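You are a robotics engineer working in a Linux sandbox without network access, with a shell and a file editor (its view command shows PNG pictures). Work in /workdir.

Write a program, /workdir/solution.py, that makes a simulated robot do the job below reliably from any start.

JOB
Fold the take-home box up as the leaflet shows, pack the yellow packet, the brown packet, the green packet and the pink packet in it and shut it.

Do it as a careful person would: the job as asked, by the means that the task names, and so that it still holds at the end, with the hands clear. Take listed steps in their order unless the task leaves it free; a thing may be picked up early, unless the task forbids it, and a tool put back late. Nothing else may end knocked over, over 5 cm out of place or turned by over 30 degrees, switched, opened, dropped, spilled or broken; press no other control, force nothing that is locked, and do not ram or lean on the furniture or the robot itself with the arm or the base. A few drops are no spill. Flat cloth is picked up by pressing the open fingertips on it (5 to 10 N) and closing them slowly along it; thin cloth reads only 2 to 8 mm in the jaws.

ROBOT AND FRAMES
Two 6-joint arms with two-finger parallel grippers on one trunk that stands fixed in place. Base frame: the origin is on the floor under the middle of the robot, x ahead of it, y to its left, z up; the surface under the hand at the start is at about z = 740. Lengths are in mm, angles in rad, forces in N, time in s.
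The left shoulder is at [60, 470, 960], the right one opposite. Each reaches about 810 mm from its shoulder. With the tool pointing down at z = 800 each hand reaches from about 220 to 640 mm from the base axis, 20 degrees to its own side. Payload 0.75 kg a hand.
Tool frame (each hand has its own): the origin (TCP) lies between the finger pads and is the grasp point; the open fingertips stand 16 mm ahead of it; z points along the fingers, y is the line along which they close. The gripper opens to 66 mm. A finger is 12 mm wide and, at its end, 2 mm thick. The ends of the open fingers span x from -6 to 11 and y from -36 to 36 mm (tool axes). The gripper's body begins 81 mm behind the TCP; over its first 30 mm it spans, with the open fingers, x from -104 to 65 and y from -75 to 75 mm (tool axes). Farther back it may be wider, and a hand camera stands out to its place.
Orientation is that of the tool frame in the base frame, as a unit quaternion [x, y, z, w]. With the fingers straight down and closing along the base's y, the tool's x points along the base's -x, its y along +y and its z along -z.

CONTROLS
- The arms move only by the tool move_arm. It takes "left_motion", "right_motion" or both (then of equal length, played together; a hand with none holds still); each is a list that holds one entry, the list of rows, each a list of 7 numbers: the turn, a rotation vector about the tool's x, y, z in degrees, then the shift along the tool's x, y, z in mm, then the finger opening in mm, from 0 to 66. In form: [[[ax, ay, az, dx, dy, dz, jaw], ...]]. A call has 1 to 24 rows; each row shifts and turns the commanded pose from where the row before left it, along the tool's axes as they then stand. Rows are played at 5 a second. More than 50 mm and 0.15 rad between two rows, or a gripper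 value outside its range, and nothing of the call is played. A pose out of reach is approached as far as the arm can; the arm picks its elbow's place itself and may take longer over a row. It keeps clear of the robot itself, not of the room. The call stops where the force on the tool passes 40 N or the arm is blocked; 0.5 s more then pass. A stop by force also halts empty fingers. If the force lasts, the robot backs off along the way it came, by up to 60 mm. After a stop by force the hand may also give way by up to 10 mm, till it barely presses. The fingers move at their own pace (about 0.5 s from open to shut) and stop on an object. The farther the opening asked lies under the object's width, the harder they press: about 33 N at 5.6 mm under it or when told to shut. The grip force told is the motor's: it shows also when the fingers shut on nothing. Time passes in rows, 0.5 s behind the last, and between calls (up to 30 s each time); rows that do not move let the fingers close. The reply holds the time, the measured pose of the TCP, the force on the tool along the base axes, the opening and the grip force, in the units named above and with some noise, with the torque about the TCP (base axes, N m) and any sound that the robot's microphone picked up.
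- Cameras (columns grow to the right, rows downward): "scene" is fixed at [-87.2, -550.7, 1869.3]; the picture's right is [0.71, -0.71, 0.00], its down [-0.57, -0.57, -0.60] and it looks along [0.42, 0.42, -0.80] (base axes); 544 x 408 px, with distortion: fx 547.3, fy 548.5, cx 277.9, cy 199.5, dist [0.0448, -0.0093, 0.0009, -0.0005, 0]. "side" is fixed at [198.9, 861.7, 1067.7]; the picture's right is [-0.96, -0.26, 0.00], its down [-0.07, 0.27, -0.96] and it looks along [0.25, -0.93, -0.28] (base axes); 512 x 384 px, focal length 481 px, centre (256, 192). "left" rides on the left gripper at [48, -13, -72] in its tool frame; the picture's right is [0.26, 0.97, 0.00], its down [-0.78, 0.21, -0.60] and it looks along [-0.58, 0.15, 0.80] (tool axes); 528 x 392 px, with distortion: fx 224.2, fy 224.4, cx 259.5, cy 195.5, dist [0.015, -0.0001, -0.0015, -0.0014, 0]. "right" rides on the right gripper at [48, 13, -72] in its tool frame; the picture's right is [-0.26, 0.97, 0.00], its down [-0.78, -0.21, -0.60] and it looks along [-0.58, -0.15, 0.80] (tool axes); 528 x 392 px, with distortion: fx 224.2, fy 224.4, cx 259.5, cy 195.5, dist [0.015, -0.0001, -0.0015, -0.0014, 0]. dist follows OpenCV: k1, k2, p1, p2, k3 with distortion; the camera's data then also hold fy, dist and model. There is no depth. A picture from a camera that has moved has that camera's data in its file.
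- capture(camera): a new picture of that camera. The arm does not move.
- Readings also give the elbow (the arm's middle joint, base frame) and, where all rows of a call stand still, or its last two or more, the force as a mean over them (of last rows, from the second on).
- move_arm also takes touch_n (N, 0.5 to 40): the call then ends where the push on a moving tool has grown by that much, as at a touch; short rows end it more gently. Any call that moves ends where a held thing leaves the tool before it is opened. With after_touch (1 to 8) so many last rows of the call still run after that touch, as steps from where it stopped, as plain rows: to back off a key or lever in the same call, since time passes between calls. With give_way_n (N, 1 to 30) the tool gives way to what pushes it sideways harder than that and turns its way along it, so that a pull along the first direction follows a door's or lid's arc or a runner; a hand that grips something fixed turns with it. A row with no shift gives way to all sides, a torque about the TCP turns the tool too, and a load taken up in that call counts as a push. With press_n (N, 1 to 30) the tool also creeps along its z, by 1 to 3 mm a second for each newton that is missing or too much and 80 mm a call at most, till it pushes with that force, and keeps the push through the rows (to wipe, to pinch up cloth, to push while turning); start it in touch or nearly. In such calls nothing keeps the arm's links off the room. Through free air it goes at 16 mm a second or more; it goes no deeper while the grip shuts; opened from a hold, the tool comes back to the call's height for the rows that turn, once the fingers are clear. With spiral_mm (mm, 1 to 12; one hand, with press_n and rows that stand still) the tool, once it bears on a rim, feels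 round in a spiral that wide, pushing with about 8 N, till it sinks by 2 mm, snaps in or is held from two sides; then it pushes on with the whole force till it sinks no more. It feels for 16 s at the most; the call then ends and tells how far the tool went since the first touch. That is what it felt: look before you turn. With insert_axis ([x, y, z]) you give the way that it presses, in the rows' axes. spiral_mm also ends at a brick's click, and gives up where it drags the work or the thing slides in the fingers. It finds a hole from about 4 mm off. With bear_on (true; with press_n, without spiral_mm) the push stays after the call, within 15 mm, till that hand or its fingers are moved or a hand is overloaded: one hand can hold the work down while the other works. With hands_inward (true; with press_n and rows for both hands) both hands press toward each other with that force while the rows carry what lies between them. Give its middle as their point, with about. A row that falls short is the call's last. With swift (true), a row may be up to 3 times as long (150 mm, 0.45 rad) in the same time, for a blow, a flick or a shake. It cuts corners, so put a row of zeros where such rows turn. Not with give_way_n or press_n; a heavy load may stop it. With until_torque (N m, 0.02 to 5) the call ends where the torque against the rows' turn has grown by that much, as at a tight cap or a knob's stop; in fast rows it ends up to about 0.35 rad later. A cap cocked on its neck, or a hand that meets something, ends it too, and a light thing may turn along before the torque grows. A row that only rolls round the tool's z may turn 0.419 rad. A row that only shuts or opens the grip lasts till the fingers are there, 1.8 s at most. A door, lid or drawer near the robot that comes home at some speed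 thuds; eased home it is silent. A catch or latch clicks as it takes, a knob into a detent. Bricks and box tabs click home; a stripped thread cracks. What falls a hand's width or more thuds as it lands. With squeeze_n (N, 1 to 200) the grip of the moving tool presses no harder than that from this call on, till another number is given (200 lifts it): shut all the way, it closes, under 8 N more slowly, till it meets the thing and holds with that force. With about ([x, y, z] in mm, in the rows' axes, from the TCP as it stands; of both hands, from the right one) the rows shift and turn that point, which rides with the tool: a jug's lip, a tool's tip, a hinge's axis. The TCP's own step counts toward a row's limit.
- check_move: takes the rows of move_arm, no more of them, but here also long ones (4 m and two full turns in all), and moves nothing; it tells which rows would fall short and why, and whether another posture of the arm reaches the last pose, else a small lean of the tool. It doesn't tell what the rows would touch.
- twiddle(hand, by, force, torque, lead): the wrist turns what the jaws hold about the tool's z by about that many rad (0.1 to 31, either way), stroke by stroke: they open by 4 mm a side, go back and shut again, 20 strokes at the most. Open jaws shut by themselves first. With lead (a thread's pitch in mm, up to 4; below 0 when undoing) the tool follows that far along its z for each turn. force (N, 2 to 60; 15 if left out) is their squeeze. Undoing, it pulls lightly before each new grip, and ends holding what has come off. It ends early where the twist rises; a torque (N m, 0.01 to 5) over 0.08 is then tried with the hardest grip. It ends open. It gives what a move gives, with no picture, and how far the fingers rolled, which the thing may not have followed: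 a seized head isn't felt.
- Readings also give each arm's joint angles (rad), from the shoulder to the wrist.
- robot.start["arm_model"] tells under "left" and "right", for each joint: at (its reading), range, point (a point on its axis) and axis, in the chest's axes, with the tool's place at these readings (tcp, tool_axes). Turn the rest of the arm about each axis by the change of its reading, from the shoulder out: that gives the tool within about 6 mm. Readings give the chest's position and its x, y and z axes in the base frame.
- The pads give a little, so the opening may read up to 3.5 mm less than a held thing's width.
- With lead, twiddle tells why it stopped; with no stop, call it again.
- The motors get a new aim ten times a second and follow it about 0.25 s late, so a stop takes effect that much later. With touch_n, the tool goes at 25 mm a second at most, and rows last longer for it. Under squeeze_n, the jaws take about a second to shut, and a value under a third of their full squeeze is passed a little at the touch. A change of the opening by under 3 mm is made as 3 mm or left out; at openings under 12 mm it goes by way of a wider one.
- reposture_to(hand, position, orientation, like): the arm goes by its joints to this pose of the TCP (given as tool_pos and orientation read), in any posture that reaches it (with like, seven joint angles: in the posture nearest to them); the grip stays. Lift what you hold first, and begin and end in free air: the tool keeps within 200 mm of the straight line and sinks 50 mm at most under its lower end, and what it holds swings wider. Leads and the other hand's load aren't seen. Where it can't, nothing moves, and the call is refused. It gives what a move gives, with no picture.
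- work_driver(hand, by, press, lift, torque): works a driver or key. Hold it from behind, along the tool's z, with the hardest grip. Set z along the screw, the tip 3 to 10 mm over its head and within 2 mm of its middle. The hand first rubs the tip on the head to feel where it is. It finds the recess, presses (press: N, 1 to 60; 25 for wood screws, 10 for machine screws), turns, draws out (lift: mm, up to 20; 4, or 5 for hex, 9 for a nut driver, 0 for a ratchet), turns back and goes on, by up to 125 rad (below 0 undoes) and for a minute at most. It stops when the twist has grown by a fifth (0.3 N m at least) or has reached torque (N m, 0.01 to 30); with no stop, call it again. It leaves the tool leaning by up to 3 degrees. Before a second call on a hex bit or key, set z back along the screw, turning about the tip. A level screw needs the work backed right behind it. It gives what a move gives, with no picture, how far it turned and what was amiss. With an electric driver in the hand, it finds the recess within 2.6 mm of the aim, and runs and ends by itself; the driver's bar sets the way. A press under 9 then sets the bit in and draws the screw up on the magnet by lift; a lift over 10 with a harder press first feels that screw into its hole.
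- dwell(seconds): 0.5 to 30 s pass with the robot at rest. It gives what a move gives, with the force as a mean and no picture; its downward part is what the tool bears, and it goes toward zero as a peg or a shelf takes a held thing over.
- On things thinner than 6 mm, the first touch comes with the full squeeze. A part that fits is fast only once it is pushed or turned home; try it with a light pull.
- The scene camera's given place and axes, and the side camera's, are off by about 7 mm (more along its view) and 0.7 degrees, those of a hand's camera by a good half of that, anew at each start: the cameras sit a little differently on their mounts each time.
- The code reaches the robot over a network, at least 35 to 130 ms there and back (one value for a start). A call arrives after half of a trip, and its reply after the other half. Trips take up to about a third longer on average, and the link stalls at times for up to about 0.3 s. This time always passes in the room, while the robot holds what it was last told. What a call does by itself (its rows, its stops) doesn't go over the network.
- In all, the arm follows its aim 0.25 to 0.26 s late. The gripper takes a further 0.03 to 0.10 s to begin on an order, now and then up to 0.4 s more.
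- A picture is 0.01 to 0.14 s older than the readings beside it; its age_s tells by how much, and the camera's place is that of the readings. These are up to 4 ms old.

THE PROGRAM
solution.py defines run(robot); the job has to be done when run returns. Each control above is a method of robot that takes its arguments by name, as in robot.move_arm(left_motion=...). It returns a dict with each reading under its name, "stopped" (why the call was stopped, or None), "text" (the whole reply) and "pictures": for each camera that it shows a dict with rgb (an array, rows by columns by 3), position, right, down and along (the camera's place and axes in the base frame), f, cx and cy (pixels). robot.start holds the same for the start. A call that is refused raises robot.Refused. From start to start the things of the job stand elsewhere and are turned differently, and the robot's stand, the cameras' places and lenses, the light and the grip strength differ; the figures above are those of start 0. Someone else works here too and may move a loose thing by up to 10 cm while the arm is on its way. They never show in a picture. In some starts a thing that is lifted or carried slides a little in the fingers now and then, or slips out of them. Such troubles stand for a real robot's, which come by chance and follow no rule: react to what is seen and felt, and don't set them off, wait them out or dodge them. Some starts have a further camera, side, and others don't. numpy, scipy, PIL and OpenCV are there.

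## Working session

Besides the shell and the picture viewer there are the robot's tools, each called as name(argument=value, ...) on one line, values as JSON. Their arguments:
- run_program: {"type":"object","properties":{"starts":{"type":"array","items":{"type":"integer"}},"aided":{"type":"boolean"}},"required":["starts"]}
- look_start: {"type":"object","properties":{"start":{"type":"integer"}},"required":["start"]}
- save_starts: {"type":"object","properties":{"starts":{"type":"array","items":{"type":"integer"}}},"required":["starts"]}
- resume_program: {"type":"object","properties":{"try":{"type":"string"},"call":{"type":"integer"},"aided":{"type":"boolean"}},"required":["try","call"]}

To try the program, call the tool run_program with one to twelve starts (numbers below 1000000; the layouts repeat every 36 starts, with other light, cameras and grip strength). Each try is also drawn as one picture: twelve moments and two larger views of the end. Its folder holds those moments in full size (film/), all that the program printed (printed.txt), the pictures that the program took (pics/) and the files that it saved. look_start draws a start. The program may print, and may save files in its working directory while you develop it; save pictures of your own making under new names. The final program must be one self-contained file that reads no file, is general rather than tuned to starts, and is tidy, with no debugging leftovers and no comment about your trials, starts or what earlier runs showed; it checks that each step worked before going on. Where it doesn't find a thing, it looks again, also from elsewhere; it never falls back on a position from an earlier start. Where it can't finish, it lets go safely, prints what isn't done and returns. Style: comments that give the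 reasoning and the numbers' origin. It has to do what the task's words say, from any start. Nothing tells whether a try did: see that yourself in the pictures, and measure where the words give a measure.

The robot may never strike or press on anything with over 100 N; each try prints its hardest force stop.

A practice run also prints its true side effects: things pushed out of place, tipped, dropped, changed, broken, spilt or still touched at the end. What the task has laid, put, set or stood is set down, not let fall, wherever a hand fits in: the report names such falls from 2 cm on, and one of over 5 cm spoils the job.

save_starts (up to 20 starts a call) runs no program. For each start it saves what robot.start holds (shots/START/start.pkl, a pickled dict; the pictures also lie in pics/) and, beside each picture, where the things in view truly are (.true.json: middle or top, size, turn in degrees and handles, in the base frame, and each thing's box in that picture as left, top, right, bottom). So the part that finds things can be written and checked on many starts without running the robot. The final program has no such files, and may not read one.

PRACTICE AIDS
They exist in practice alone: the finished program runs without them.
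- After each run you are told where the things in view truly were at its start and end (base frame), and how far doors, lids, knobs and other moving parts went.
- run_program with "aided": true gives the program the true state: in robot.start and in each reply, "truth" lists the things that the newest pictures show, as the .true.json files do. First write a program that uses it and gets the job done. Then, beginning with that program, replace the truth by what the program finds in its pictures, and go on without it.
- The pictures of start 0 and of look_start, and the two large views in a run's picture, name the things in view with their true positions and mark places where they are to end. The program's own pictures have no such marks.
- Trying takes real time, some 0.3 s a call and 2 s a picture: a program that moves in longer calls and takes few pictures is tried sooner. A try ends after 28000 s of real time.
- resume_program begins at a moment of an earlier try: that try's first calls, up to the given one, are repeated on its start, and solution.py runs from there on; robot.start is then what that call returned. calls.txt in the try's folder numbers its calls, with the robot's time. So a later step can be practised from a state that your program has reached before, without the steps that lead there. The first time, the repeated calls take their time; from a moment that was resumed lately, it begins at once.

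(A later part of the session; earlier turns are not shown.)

View /workdir/v/m0.png

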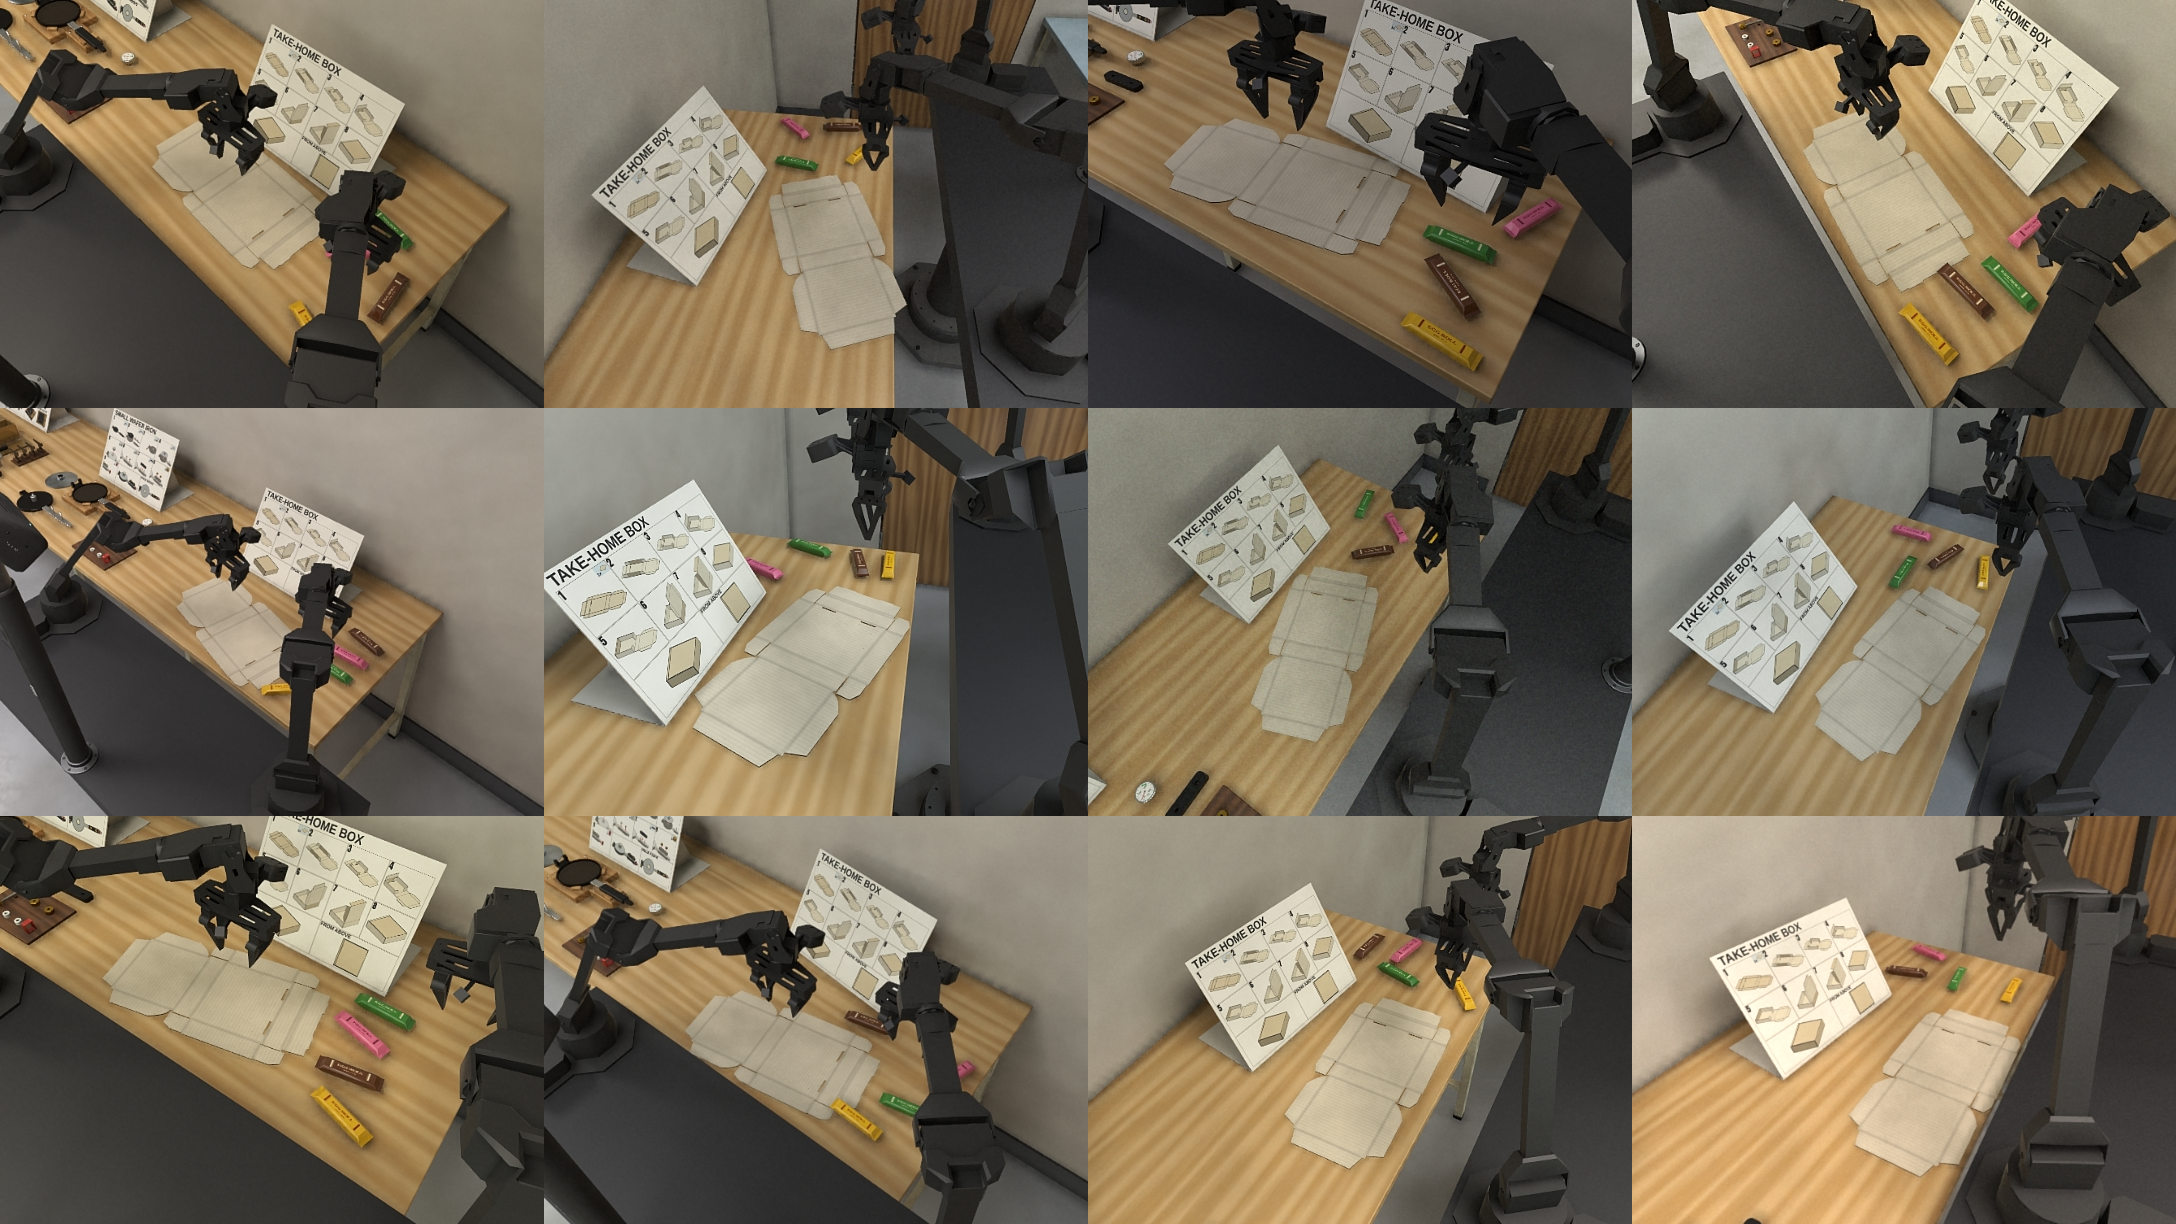

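View /workdir/v/m1.png

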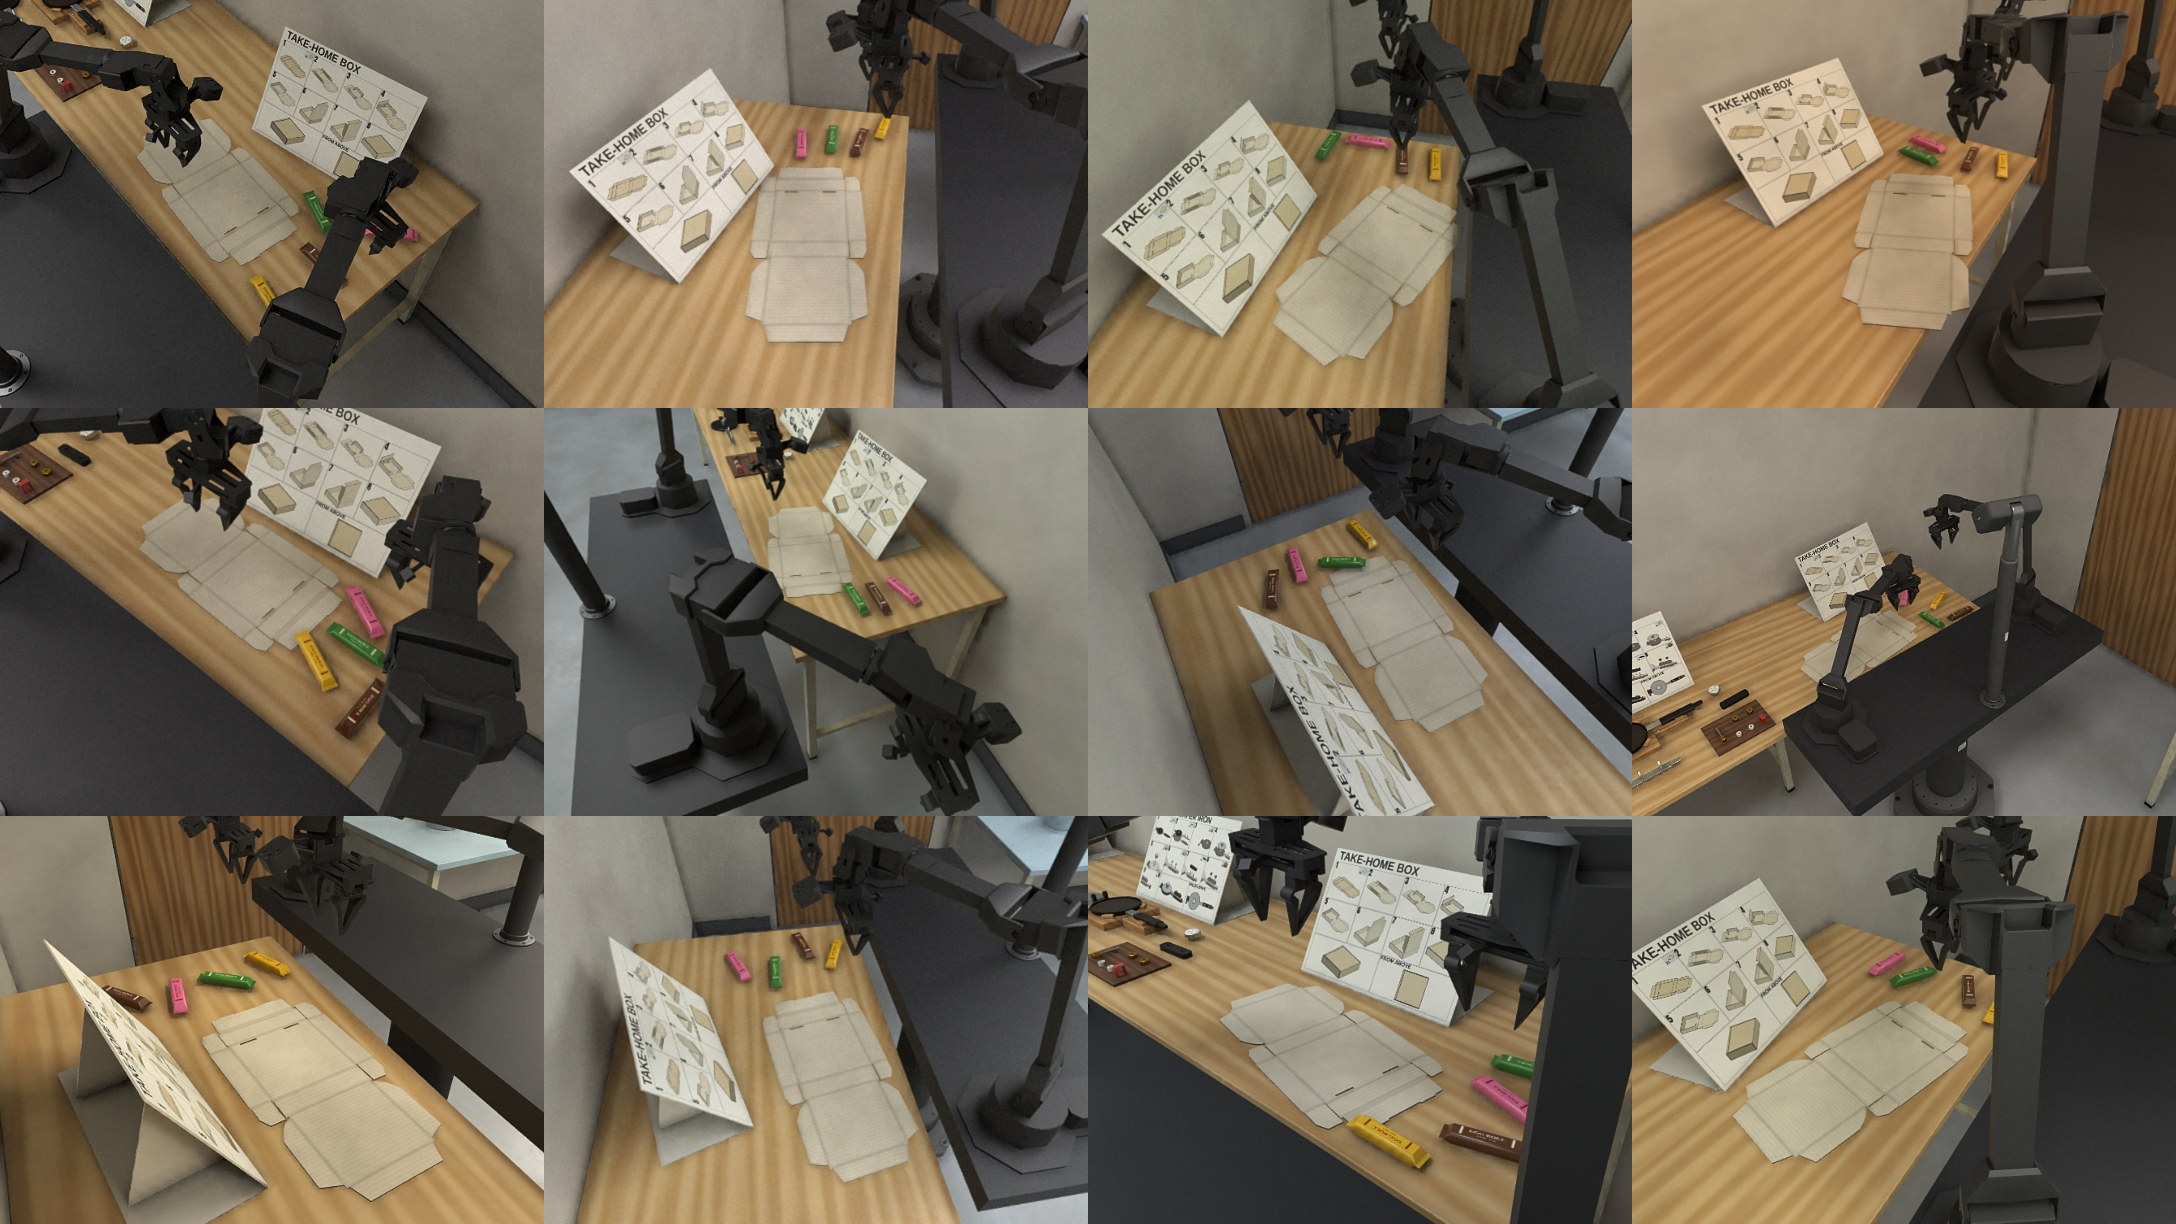

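View /workdir/v/m2.png

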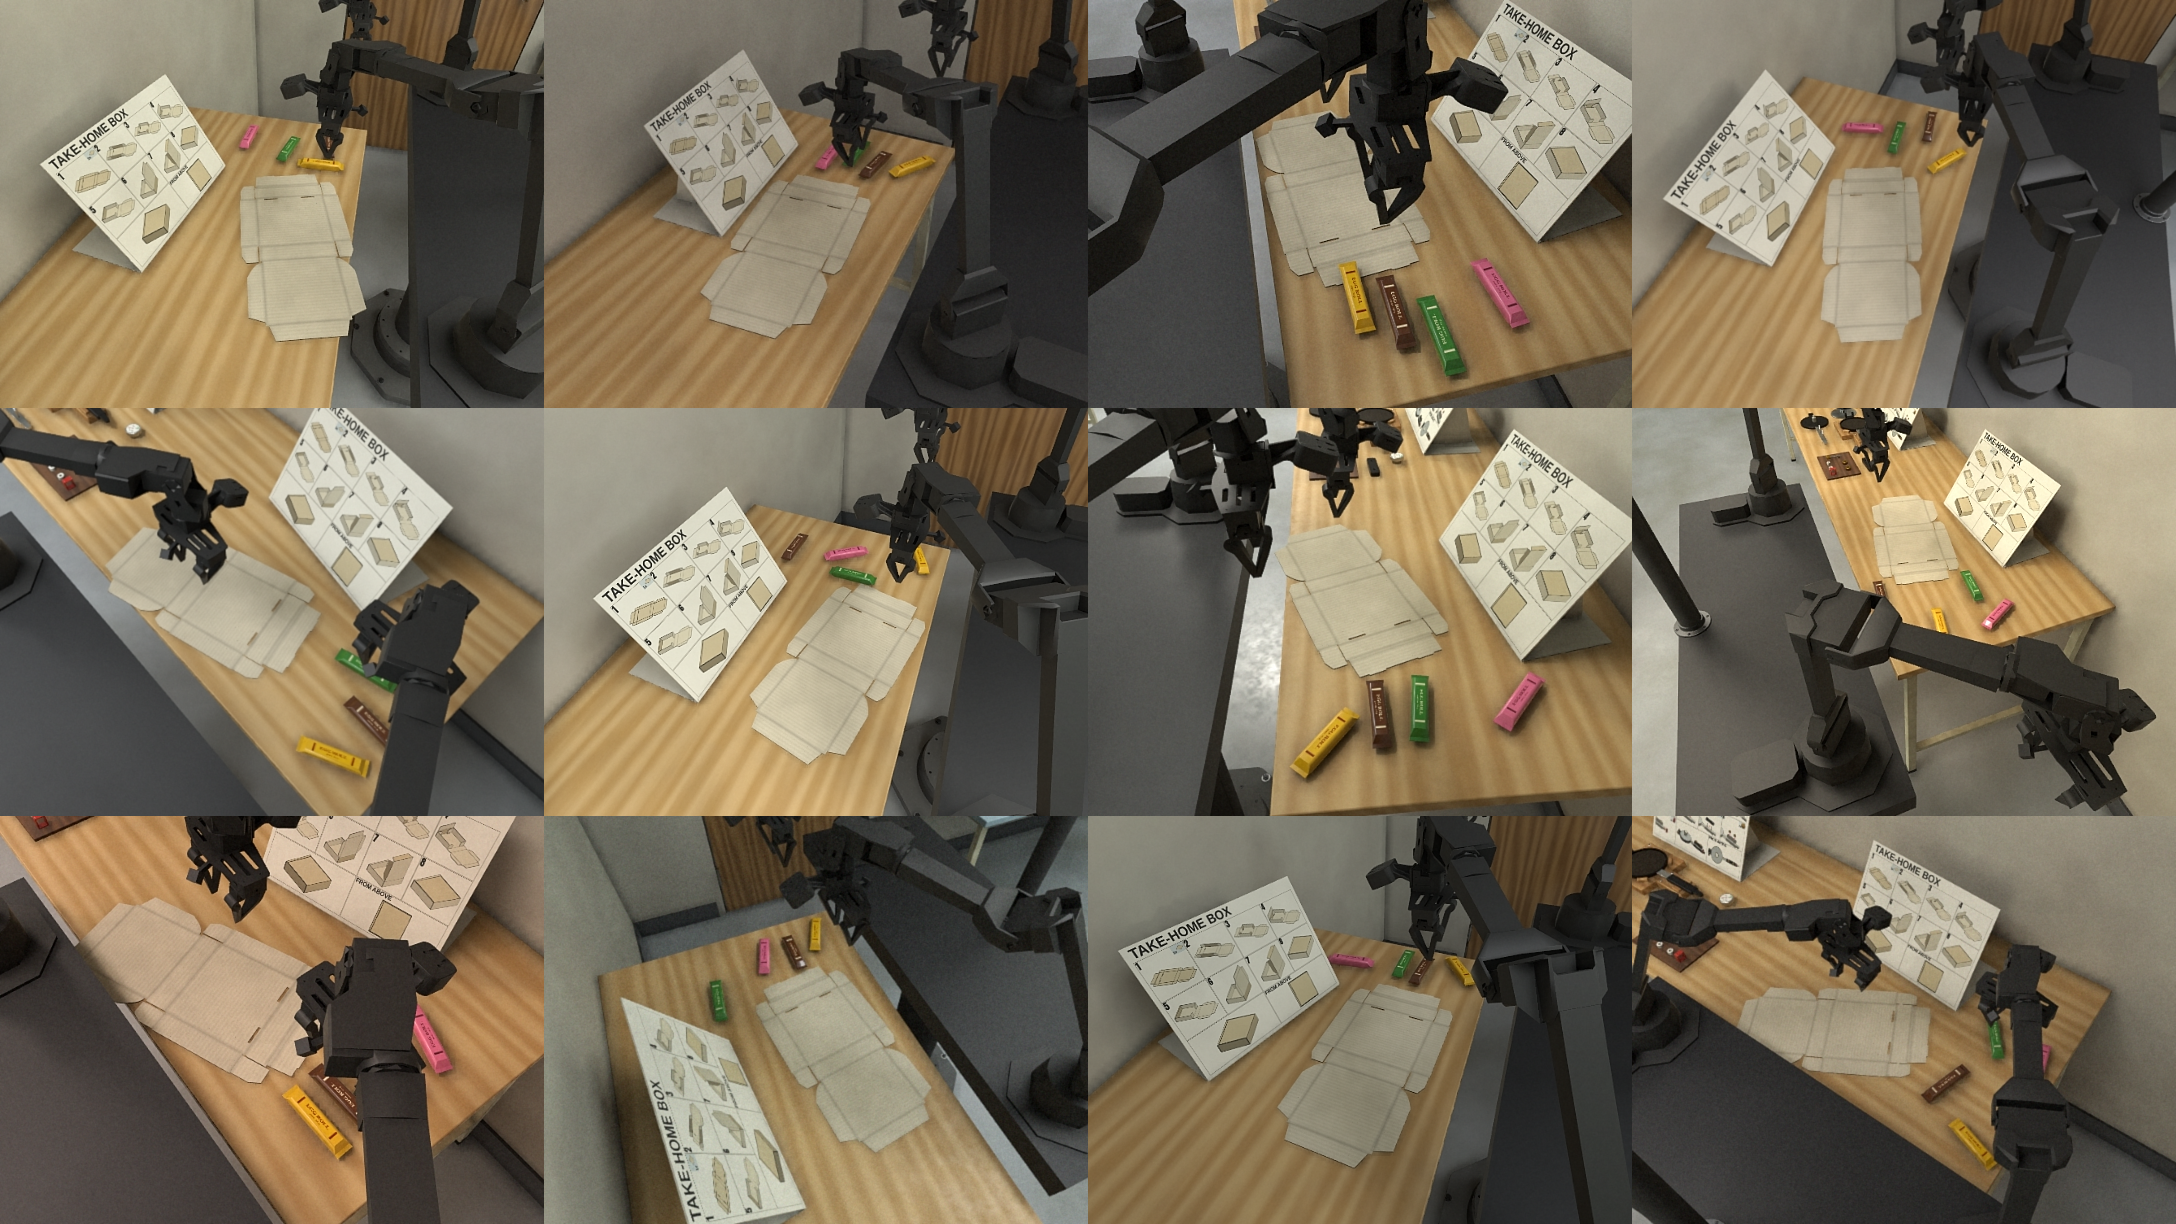

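```bash
cd /workdir; cat > solution.py <<'E'
import numpy as np, time, pickle, os
from scipy.spatial.transform import Rotation as Rot
def pose(r,h): return np.array(r[h+'_tool_pos'],float), Rot.from_quat(r[h+'_orientation']).as_matrix()
DOWN=np.diag([-1.,1,-1])
def rows(p0,R0,p1,R1,jaw,step=35,ang=0.12):
    rv=Rot.from_matrix(R0.T@R1).as_rotvec()
    n=int(max(1,np.ceil(np.linalg.norm(p1-p0)/step),np.ceil(np.linalg.norm(rv)/ang)))
    out=[];R=R0.copy()
    for i in range(n):
        out.append([*np.degrees(rv/n),*(R.T@(p1-p0)/n),jaw]); R=R@Rot.from_rotvec(rv/n).as_matrix()
    return [[float(x) for x in r] for r in out]
def run(robot):
    print(os.getcwd(), [a for a in dir(robot) if not a.startswith('_')])
    r=robot.start
    print([ (t['name'],t.get('now')) for t in r['truth']] if isinstance(r['truth'],list) else r['truth'])
    def go(h,p,R,jaw):
        nonlocal r
        p0,R0=pose(r,h)
        rs=rows(p0,R0,np.array(p,float),R,jaw)
        t=time.time()
        r=robot.move_arm(**{h+'_motion':[rs]})
        p1,R1=pose(r,h)
        print('go',h,len(rs),'err',(p1-p).round(1),np.degrees(Rot.from_matrix(R1@R.T).as_rotvec()).round(2),'real',time.time()-t, list(r['pictures']) if 'pictures' in r else None)
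        print(r['text'])
    go('left',[400,80,950],Rot.from_euler('y',-20,degrees=True).as_matrix()@DOWN,66)
    for k in range(3):
        r=robot.move_arm(left_motion=[[[0,0,0,0,0,0,66]]*2]); print(r['clock'],r['left_tool_pos'],r['left_orientation'],r['left_force'])
    t=time.time(); c=robot.capture(camera='left'); print(time.time()-t, c.keys(), c['text'])
    go('left',[540,130,920],Rot.from_euler('y',-20,degrees=True).as_matrix()@DOWN,66)
    robot.capture(camera='left')
    go('left',[540,0,920],Rot.from_euler('y',-20,degrees=True).as_matrix()@DOWN,66)
    robot.capture(camera='left')
    go('left',[450,200,900],Rot.from_euler('y',15,degrees=True).as_matrix()@DOWN,66)
    c=robot.capture(camera='left')
    print(c.get('truth'))
    go('left',[450,200,900],Rot.from_euler('y',15,degrees=True).as_matrix()@DOWN,0)
    robot.capture(camera='left')
    robot.capture(camera='side')
    print(robot.check_move(left_motion=[[[0,0,0,0,0,100,0],[0,60,0,0,0,0,0]]]))
    print(robot.dwell(seconds=1))
E
```

```text
(no output)
```

run_program(starts=[0], aided=true)

```text
start 0: the program ran to its end; ended at 13 s after 16 calls; force stops 0; side effects: none; picture: runs/003_start0/film.png
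truly, at the start (base frame, mm): take-home box middle [434.0, 80.0, 741.0], turned -3.0 degrees; packet middle [293.0, -255.0, 752.0], turned -106.0 degrees; take-home box inside top [434.0, 82.0, 743.0], turned -3.0 degrees; packet middle [472.0, -328.0, 752.0], turned 8.0 degrees; packet middle [619.0, -212.0, 752.0], turned -97.0 degrees; packet middle [507.0, -196.0, 752.0], turned -46.0 degrees; take-home box left side middle [321.0, 86.0, 741.0], turned to 0.0 degrees (shut 90.0, open 0.0); take-home box left front ear middle [316.0, -25.0, 741.0], turned to -0.0 degrees (shut 90.0, open 0.0); take-home box front wall middle [429.0, -28.0, 741.0], turned to -0.0 degrees (shut 90.0, open 0.0); take-home box wall top middle [428.0, -53.0, 741.0], turned to -0.0 degrees (shut 90.0, open 0.0); take-home box inner wall middle [427.0, -77.0, 741.0], turned to 0.0 degrees (shut 90.0, open 0.0); take-home box left back ear middle [327.0, 193.0, 741.0], turned to 0.0 degrees (shut 90.0, open 0.0); take-home box back wall middle [439.0, 188.0, 741.0], turned to -0.0 degrees (shut 90.0, open 0.0); take-home box right side middle [547.0, 75.0, 741.0], turned to 0.0 degrees (shut 90.0, open 0.0); take-home box right front ear middle [542.0, -35.0, 741.0], turned to -0.0 degrees (shut 90.0, open 0.0); take-home box right back ear middle [552.0, 182.0, 741.0], turned to 0.0 degrees (shut 90.0, open 0.0)
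truly, at the end (base frame, mm): take-home box middle [434.0, 80.0, 741.0], turned -3.0 degrees; packet middle [293.0, -255.0, 752.0], turned -106.0 degrees; take-home box inside top [434.0, 82.0, 743.0], turned -3.0 degrees; packet middle [472.0, -328.0, 752.0], turned 8.0 degrees; packet middle [619.0, -212.0, 752.0], turned -97.0 degrees; packet middle [507.0, -196.0, 752.0], turned -46.0 degrees; take-home box back wall middle [439.0, 188.0, 741.0], turned to -0.0 degrees (shut 90.0, open 0.0); take-home box lid middle [444.0, 291.0, 741.0], turned to 0.0 degrees (shut 90.0, open 0.0); take-home box right back ear middle [552.0, 182.0, 741.0], turned to 0.0 degrees (shut 90.0, open 0.0); take-home box left back ear middle [327.0, 193.0, 741.0], turned to 0.0 degrees (shut 90.0, open 0.0); take-home box right lid wing middle [548.0, 289.0, 741.0], turned to 0.0 degrees (shut 90.0, open 0.0); take-home box left lid wing middle [341.0, 299.0, 741.0], turned to 0.0 degrees (shut 90.0, open 0.0); take-home box right side middle [547.0, 75.0, 741.0], turned to 0.0 degrees (shut 90.0, open 0.0); take-home box left side middle [321.0, 86.0, 741.0], turned to 0.0 degrees (shut 90.0, open 0.0); take-home box lid flap middle [449.0, 390.0, 741.0], turned to 0.0 degrees (shut 90.0, open 0.0); leaflet middle [686.0, 105.0, 873.0], turned -89.0 degrees
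truly, parts that move: take-home box left side turns from 90 (shut) to 0 (open) degrees: 0 at the start, 0 to 0 on the way, 0 at the end; take-home box left front ear turns from 90 (shut) to 0 (open) degrees: -0 at the start, -0 to -0 on the way, -0 at the end; take-home box front wall turns from 90 (shut) to 0 (open) degrees: -0 at the start, -0 to -0 on the way, -0 at the end; take-home box wall top turns from 90 (shut) to 0 (open) degrees: -0 at the start, -0 to -0 on the way, -0 at the end; take-home box inner wall turns from 90 (shut) to 0 (open) degrees: 0 at the start, 0 to 0 on the way, 0 at the end; take-home box left back ear turns from 90 (shut) to 0 (open) degrees: 0 at the start, 0 to 0 on the way, 0 at the end; take-home box back wall turns from 90 (shut) to 0 (open) degrees: -0 at the start, -0 to -0 on the way, -0 at the end; take-home box right side turns from 90 (shut) to 0 (open) degrees: 0 at the start, 0 to 0 on the way, 0 at the end
inside', 'top': [434.0, 82.0, 743.0], 'size': [156.0, 136.0], 'yaw': -3.0}, {'name': 'packet', 'centre': [472.0, -328.0, 752.0], 'size': [136.0, 30.0, 24.0], 'yaw': 8.0, 'tilt': 0, 'foot_top_z': [740.0, 764.0]}, {'name': 'packet', 'centre': [619.0, -212.0, 752.0], 'size': [136.0, 30.0, 24.0], 'yaw': -97.0, 'tilt': 0, 'foot_top_z': [740.0, 764.0]}, {'name': 'packet', 'centre': [507.0, -196.0, 752.0], 'size': [136.0, 30.0, 24.0], 'yaw': -46.0, 'tilt': 0, 'foot_top_z': [740.0, 764.0]}, {'name': 'take-home box back wall', 'centre': [439.0, 188.0, 741.0], 'moves': 'turns', 'axis': [1.0, -0.05, 0.0], 'pivot': [438.0, 167.0, 741.0], 'now': -0.0, 'shut_open': [90.0, 0.0]}, {'name': 'take-home box lid', 'centre': [444.0, 291.0, 741.0], 'moves': 'turns', 'axis': [1.0, -0.05, 0.0], 'pivot': [440.0, 210.0, 741.0], 'now': 0.0, 'shut_open':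 [90.0, 0.0]}, {'name': 'take-home box right back ear', 'centre': [552.0, 182.0, 741.0], 'handles': [[549.0, 201.0, 741.0]], 'moves': 'turns', 'axis': [1.0, -0.05, 0.0], 'pivot': [552.0, 158.0, 741.0], 'now': 0.0, 'shut_open': [90.0, 0.0]}, {'name': 'take-home box left back ear', 'centre': [327.0, 193.0, 741.0], 'handles': [[336.0, 211.0, 741.0]], 'moves': 'turns', 'axis': [1.0, -0.05, 0.0], 'pivot': [325.0, 169.0, 741.0], 'now': 0.0, 'shut_open': [90.0, 0.0]}, {'name': 'take-home box right lid wing', 'centre': [548.0, 289.0, 741.0], 'handles': [[559.0, 298.0, 741.0]], 'moves': 'turns', 'axis': [-0.05, -1.0, 0.0], 'pivot': [531.0, 287.0, 741.0], 'now': 0.0, 'shut_open': [90.0, 0.0]}, {'name': 'take-home box left lid wing', 'centre': [341.0, 299.0, 741.0], 'handles': [[331.0, 309.0, 741.0]], 'moves': 'turns', 'axis': [0.05, 1.0, 0.0], 'pivot': [357.0, 295.0, 741.0], 'now': 0.0, 'shut_open': [90.0, 0.0]}, {'name': 'take-home box right side', 'centre': [547.0, 75.0, 741.0], 'moves': 'turns', 'axis': [-0.05, -1.0, 0.0], 'pivot': [526.0, 76.0, 741.0], 'now': 0.0, 'shut_open': [90.0, 0.0]}, {'name': 'take-home box left side', 'centre': [321.0, 86.0, 741.0], 'moves': 'turns', 'axis': [0.05, 1.0, 0.0], 'pivot': [343.0, 84.0, 741.0], 'now': 0.0, 'shut_open': [90.0, 0.0]}, {'name': 'take-home box lid flap', 'centre': [449.0, 390.0, 741.0], 'handles': [[449.0, 399.0, 741.0]], 'moves': 'turns', 'axis': [1.0, -0.05, 0.0], 'pivot': [448.0, 372.0, 741.0], 'now': 0.0, 'shut_open': [90.0, 0.0]}, {'name': 'leaflet', 'centre': [686.0, 105.0, 873.0], 'size': [420.0, 193.0, 265.0], 'yaw': -89.0, 'tilt': 0, 'foot_top_z': [740.0, 1005.0]}], 'pictures': {}}
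```

```bash
cd /workdir; ls -R runs | head -60; cut -c1-900 runs/003_start0/printed.txt; cat runs/003_start0/calls.txt
```

```text
runs:
003_start0

runs/003_start0:
calls.txt
film
film.png
pics
printed.txt
solution.py

runs/003_start0/film:
00_0s.png
01_0s.png
02_6s.png
03_6s.png
04_6s.png
05_6s.png
06_11s.png
07_11s.png
08_11s.png
09_11s.png
10_13s.png
11_13s.png

runs/003_start0/pics:
000_left.json
000_left.png
000_right.json
000_right.png
000_scene.json
000_scene.png
000_side.json
000_side.png
005_left.json
005_left.png
008_left.json
008_left.png
010_left.json
010_left.png
012_left.json
012_left.png
014_left.json
014_left.png
015_side.json
015_side.png
/workdir/runs/003_start0 ['Refused', 'start']
[('take-home box', None), ('packet', None), ('take-home box inside', None), ('packet', None), ('packet', None), ('packet', None), ('take-home box left side', 0.0), ('take-home box left front ear', -0.0), ('take-home box front wall', -0.0), ('take-home box wall top', -0.0), ('take-home box inner wall', 0.0), ('take-home box left back ear', 0.0), ('take-home box back wall', -0.0), ('take-home box right side', 0.0), ('take-home box right front ear', -0.0), ('take-home box right back ear', 0.0)]
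go left 3 err [ -1.7  -1.6 -10.5] [1.02 1.36 0.18] real 0.9955399036407471 []
clock: 1.2
left_tool_pos: [398.3, 78.4, 939.5]
left_orientation: [0.0, 0.987, 0.009, 0.162]
left_force: [3.2, -5.8, -0.2]
left_ft_torque: [0.04, 0.05, -0.02]
left_grip_width: 66.0
left_grasp_force: 0.0
left_joint angles: [0.963, 0.473, 0.0, 1.337, -0.3, 1.173, 1.058]
left_elbow: [168.2, 314.0, 1200.0]
right_tool_pos: [345.0, -286.9, 1028.3]
right_orientation: [-0.001, 1.0, -0.002, -0.005]
right_force: [-0.1, -0.8, 0.2]
right_ft_torque: [-0.03, -0.08, -0.01]
right_grip_width: 66.0
right_grasp_force: 0.0
right_joint angles: [0.569, -0.056, 0.0, 1.742, 0.003, 1.466, 0.565]
right_elbow: [95.9, -447.0, 1263.0]
left joints allow a turn about the tool's z of: [4.014, -1.92]
chest position: [-0.2, 0.1, 960.0]
chest axes: [[1.0, 0.0, 0.0], [0.0, 1.0, 0.0], [0.0, 0.0, 1.0]]
2.2 [398.6, 79.0, 939.2] [0.001, 0.986, 0.008, 0.165] [2.8, -5.5, -0.7]
3.2 [398.6, 79.2, 939.3] [0.001, 0.986, 0.008, 0.165] [4.1, -5.2, 0.6]
4.3 [398.6, 79.3, 939.4] [0.001, 0.986, 0.008, 0.165] [3.2, -5.3, 0.2]
0.6350572109222412 dict_keys(['stopped', 'text', 'taken', 'truth', 'pictures']) taken
go left 5 err [-0.8  0.7 16.8] [-1.19 -0.98  0.14] real 1.1508550643920898 []
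clock: 6.0
left_tool_pos: [539.2, 130.7, 936.8]
left_orientation: [-0.003, 0.983, -0.01, 0.182]
left_force: [-6.2, 4.6, -1.4]
left_ft_torque: [-0.08, -0.03, -0.03]
left_grip_width: 66.0
left_grasp_force: 0.1
left_joint angles: [0.689, 0.658, 0.0, 1.038, -0.236, 1.157, 0.757]
left_elbow: [238.0, 324.0, 1161.1]
right_tool_pos: [345.1, -286.9, 1028.5]
right_orientation: [-0.001, 1.0, -0.001, -0.005]
right_force: [-0.5, -0.1, 0.4]
right_ft_torque: [0.0, -0.05, 0.0]
right_grip_width: 66.0
right_grasp_force: 0.1
right_joint angles: [0.569, -0.056, 0.0, 1.742, 0.005, 1.466, 0.565]
right_elbow: [95.9, -447.0, 1263.0]
left joints allow a turn about the tool's z of: [3.665, -2.269]
chest position: [-0.2, 0.1, 960.0]
chest axes: [[1.0, 0.0, 0.0], [0.0, 1.0, 0.0], [0.0, 0.0, 1.0]]
go left 4 err [ 1.4 52.   6.3] [-1.15 -0.39 -0.09] real 1.0631015300750732 []
clock: 7.5
left_tool_pos: [541.4, 52.0, 926.3]
left_orientation: [-0.001, 0.984, -0.01, 0.177]
left_force: [-5.2, 5.5, -1.3]
left_ft_torque: [-0.08, -0.06, -0.03]
left_grip_width: 66.0
left_grasp_force: 0.1
left_joint angles: [0.789, 1.038, 0.0, 0.356, -0.237, 1.48, 0.778]
left_elbow: [264.0, 264.9, 1060.9]
left hand out of reach, approached as far as the arm can: row 3 (row 3: the arm is stretched; short by 18.0 mm and 0.0 rad)
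right_tool_pos: [345.2, -286.9, 1028.5]
right_orientation: [-0.001, 1.0, -0.001, -0.005]
right_force: [-0.1, -0.3, -0.9]
right_ft_torque: [0.0, -0.05, -0.01]
right_grip_width: 66.0
right_grasp_force: 0.0
right_joint angles: [0.569, -0.056, 0.0, 1.742, 0.005, 1.466, 0.565]
right_elbow: [95.9, -447.0, 1263.0]
left joints allow a turn about the tool's z of: [3.84, -2.269]
chest position: [-0.2, 0.1, 960.0]
chest axes: [[1.0, 0.0, 0.0], [0.0, 1.0, 0.0], [0.0, 0.0, 1.0]]
go left 6 err [ -0.7  -2.7 -15. ] [1.18 0.87 0.19] real 1.4504210948944092 []
clock: 9.4
left_tool_pos: [449.3, 197.3, 885.0]
left_orientation: [-0.003, 0.99, 0.01, -0.138]
left_force: [5.8, -4.3, -2.6]
left_ft_torque: [-0.02, -0.1, 0.02]
left_grip_width: 66.0
left_grasp_force: 0.0
left_joint angles: [0.557, 0.675, 0.0, 1.166, 0.131, 1.548, 0.541]
left_elbow: [258.8, 346.9, 1156.8]
right_tool_pos: [345.2, -286.9, 1028.5]
right_orientation: [-0.001, 1.0, -0.001, -0.005]
right_force: [-0.9, -1.4, -0.7]
right_ft_torque: [-0.02, -0.06, -0.04]
right_grip_width: 66.0
right_grasp_force: 0.0
right_joint angles: [0.567, -0.056, 0.0, 1.74, 0.005, 1.468, 0.565]
right_elbow: [95.9, -447.0, 1263.0]
left joints allow a turn about the tool's z of: [3.491, -2.443]
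chest position: [-0.2, 0.1, 960.0]
chest axes: [[1.0, 0.0, 0.0], [0.0, 1.0, 0.0], [0.0, 0.0, 1.0]]
[{'name': 'take-home box', 'centre': [434.0, 80.0, 741.0], 'size': [183.0, 173.0, 3.0], 'yaw': -3.0, 'tilt': 0, 'foot_top_z': [740.0, 743.0]}, {'name': 'packet', 'centre': [293.0, -255.0, 752.0], 'size': [136.0, 30.0, 24.0], 'yaw': -106.0, 'tilt': 0, 'foot_top_z': [740.0, 764.0]}, {'name': 'take-home box inside', 'top': [434.0, 82.0, 743.0], 'size': [156.0, 136.0], 'yaw': -3.0}, {'name': 'packet', 'centre': [472.0, -328.0, 752.0], 'size': [136.0, 30.0, 24.0], 'yaw': 8.0, 'tilt': 0, 'foot_top_z': [740.0, 764.0]}, {'name': 'packet', 'centre': [619.0, -212.0, 752.0], 'size': [136.0, 30.0, 24.0], 'yaw': -97.0, 'tilt': 0, 'foot_top_z': [740.0, 764.0]}, {'name': 'packet', 'centre': [507.0, -196.0, 752.0], 'size': [136.0, 30.0, 24.0], 'yaw': -46.0, 'tilt': 0, 'foot_top_z': [740.0, 764.0]}, {'name': 'take-home box back wall', 'centre': [439.0, 188.0, 741.0], 'moves': 'turns', 'axis': [1.0, -0.05
go left 1 err [-1.4  2.1 -0.9] [ 0.05  0.74 -0.47] real 0.7030229568481445 []
clock: 10.9
left_tool_pos: [448.6, 202.1, 899.1]
left_orientation: [0.004, 0.991, 0.001, -0.137]
left_force: [4.5, -1.8, -1.9]
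left_ft_torque: [0.02, -0.04, 0.01]
left_grip_width: 0.0
left_grasp_force: 25.7
left_joint angles: [0.545, 0.641, 0.0, 1.178, 0.14, 1.562, 0.52]
left_elbow: [254.0, 352.1, 1165.2]
right_tool_pos: [345.2, -286.9, 1028.6]
right_orientation: [-0.001, 1.0, -0.001, -0.005]
right_force: [-0.5, 0.5, -0.2]
right_ft_torque: [0.0, -0.05, -0.02]
right_grip_width: 66.0
right_grasp_force: 0.1
right_joint angles: [0.567, -0.056, 0.0, 1.74, 0.005, 1.468, 0.565]
right_elbow: [95.9, -447.0, 1263.0]
left joints allow a turn about the tool's z of: [3.491, -2.443]
chest position: [-0.2, 0.1, 960.0]
chest axes: [[1.0, 0.0, 0.0], [0.0, 1.0, 0.0], [0.0, 0.0, 1.0]]
{'stopped': None, 'text': 'left hand would fall short: row 2 (row 2: joint 2, 5 at its end (1 is at the shoulder); short by 1.0 mm and 0.332 rad; no clear posture reaches the last pose from here; it does with the tool turned by [-0.105, -0.367, 0.367] rad about the base axes)', 'left hand would fall short': 'row 2 (row 2: joint 2, 5 at its end (1 is at the shoulder); short by 1.0 mm and 0.332 rad; no clear posture reaches the last pose from here; it does with the tool turned by [-0.105, -0.367, 0.367] rad about the base axes)', 'truth': [{'name': 'take-home box', 'centre': [434.0, 80.0, 741.0], 'size': [183.0, 173.0, 3.0], 'yaw': -3.0, 'tilt': 0, 'foot_top_z': [740.0, 743.0]}, {'name': 'packet', 'centre': [293.0, -255.0, 752.0], 'size': [136.0, 30.0, 24.0], 'yaw': -106.0, 'tilt': 0, 'foot_top_z': [740.0, 764.0]}, {'name': 'take-home box inside', 'top': [434.0, 82.0, 743.0], 'size': [156.
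{'stopped': None, 'text': 'clock: 12.8\nleft_tool_pos: [448.6, 202.1, 899.6]\nleft_orientation: [0.003, 0.991, 0.001, -0.137]\nleft_force: [3.3, -2.5, -1.7]\nleft_mean force: [4.22, -2.34, -1.22]\nleft_ft_torque: [-0.03, 0.01, 0.02]\nleft_grip_width: 0.0\nleft_grasp_force: 25.4\nleft_joint angles: [0.545, 0.639, 0.0, 1.18, 0.14, 1.562, 0.52]\nleft_elbow: [254.0, 352.1, 1165.2]\nright_tool_pos: [345.2, -286.9, 1028.6]\nright_orientation: [-0.001, 1.0, -0.001, -0.006]\nright_force: [-0.9, 0.0, -0.5]\nright_mean force: [-0.14, -0.28, -0.18]\nright_ft_torque: [-0.01, -0.03, 0.0]\nright_grip_width: 66.0\nright_grasp_force: 0.0\nright_joint angles: [0.567, -0.056, 0.0, 1.74, 0.005, 1.468, 0.565]\nright_elbow: [95.9, -447.0, 1263.0]\nchest position: [-0.2, 0.1, 960.0]\nchest axes: [[1.0, 0.0, 0.0], [0.0, 1.0, 0.0], [0.0, 0.0, 1.0]]', 'clock': 12.8, 'left_tool_pos': [448.6, 202.1, 899.6], 'left_
1 1.2 s move_arm
2 2.2 s move_arm
3 3.2 s move_arm
4 4.3 s move_arm
5 4.4 s capture
6 6.0 s move_arm
7 6.1 s capture
8 7.5 s move_arm
9 7.6 s capture
10 9.4 s move_arm
11 9.5 s capture
12 10.9 s move_arm
13 11.0 s capture
14 11.1 s capture
15 11.2 s check_move
16 12.8 s dwell
```

```bash
cd /workdir; cat > mont.py <<'E'
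import sys
from PIL import Image, ImageDraw
import os
def mont(files,out,cols=3,scale=1.0,rot=True):
    ims=[]
    for f in files:
        im=Image.open(f).convert('RGB')
        if rot and (f.endswith('_left.png') or f.endswith('_right.png')): im=im.rotate(180)
        if scale!=1: im=im.resize((int(im.width*scale),int(im.height*scale)),Image.LANCZOS)
        ImageDraw.Draw(im).text((3,3),os.path.basename(f),fill=(255,0,0))
        ims.append(im)
    w=max(i.width for i in ims);h=max(i.height for i in ims)
    cols=min(cols,len(ims))
    W=Image.new('RGB',(w*cols,h*((len(ims)+cols-1)//cols)))
    for k,i in enumerate(ims): W.paste(i,(w*(k%cols),h*(k//cols)))
    W.save(out)
if __name__=='__main__':
    mont(sys.argv[3:],'v/m.png',int(sys.argv[1]),float(sys.argv[2]))
E
python3 mont.py 2 1.7 runs/003_start0/pics/{008,010,012,014}_left.png
```

```text
(no output)
```

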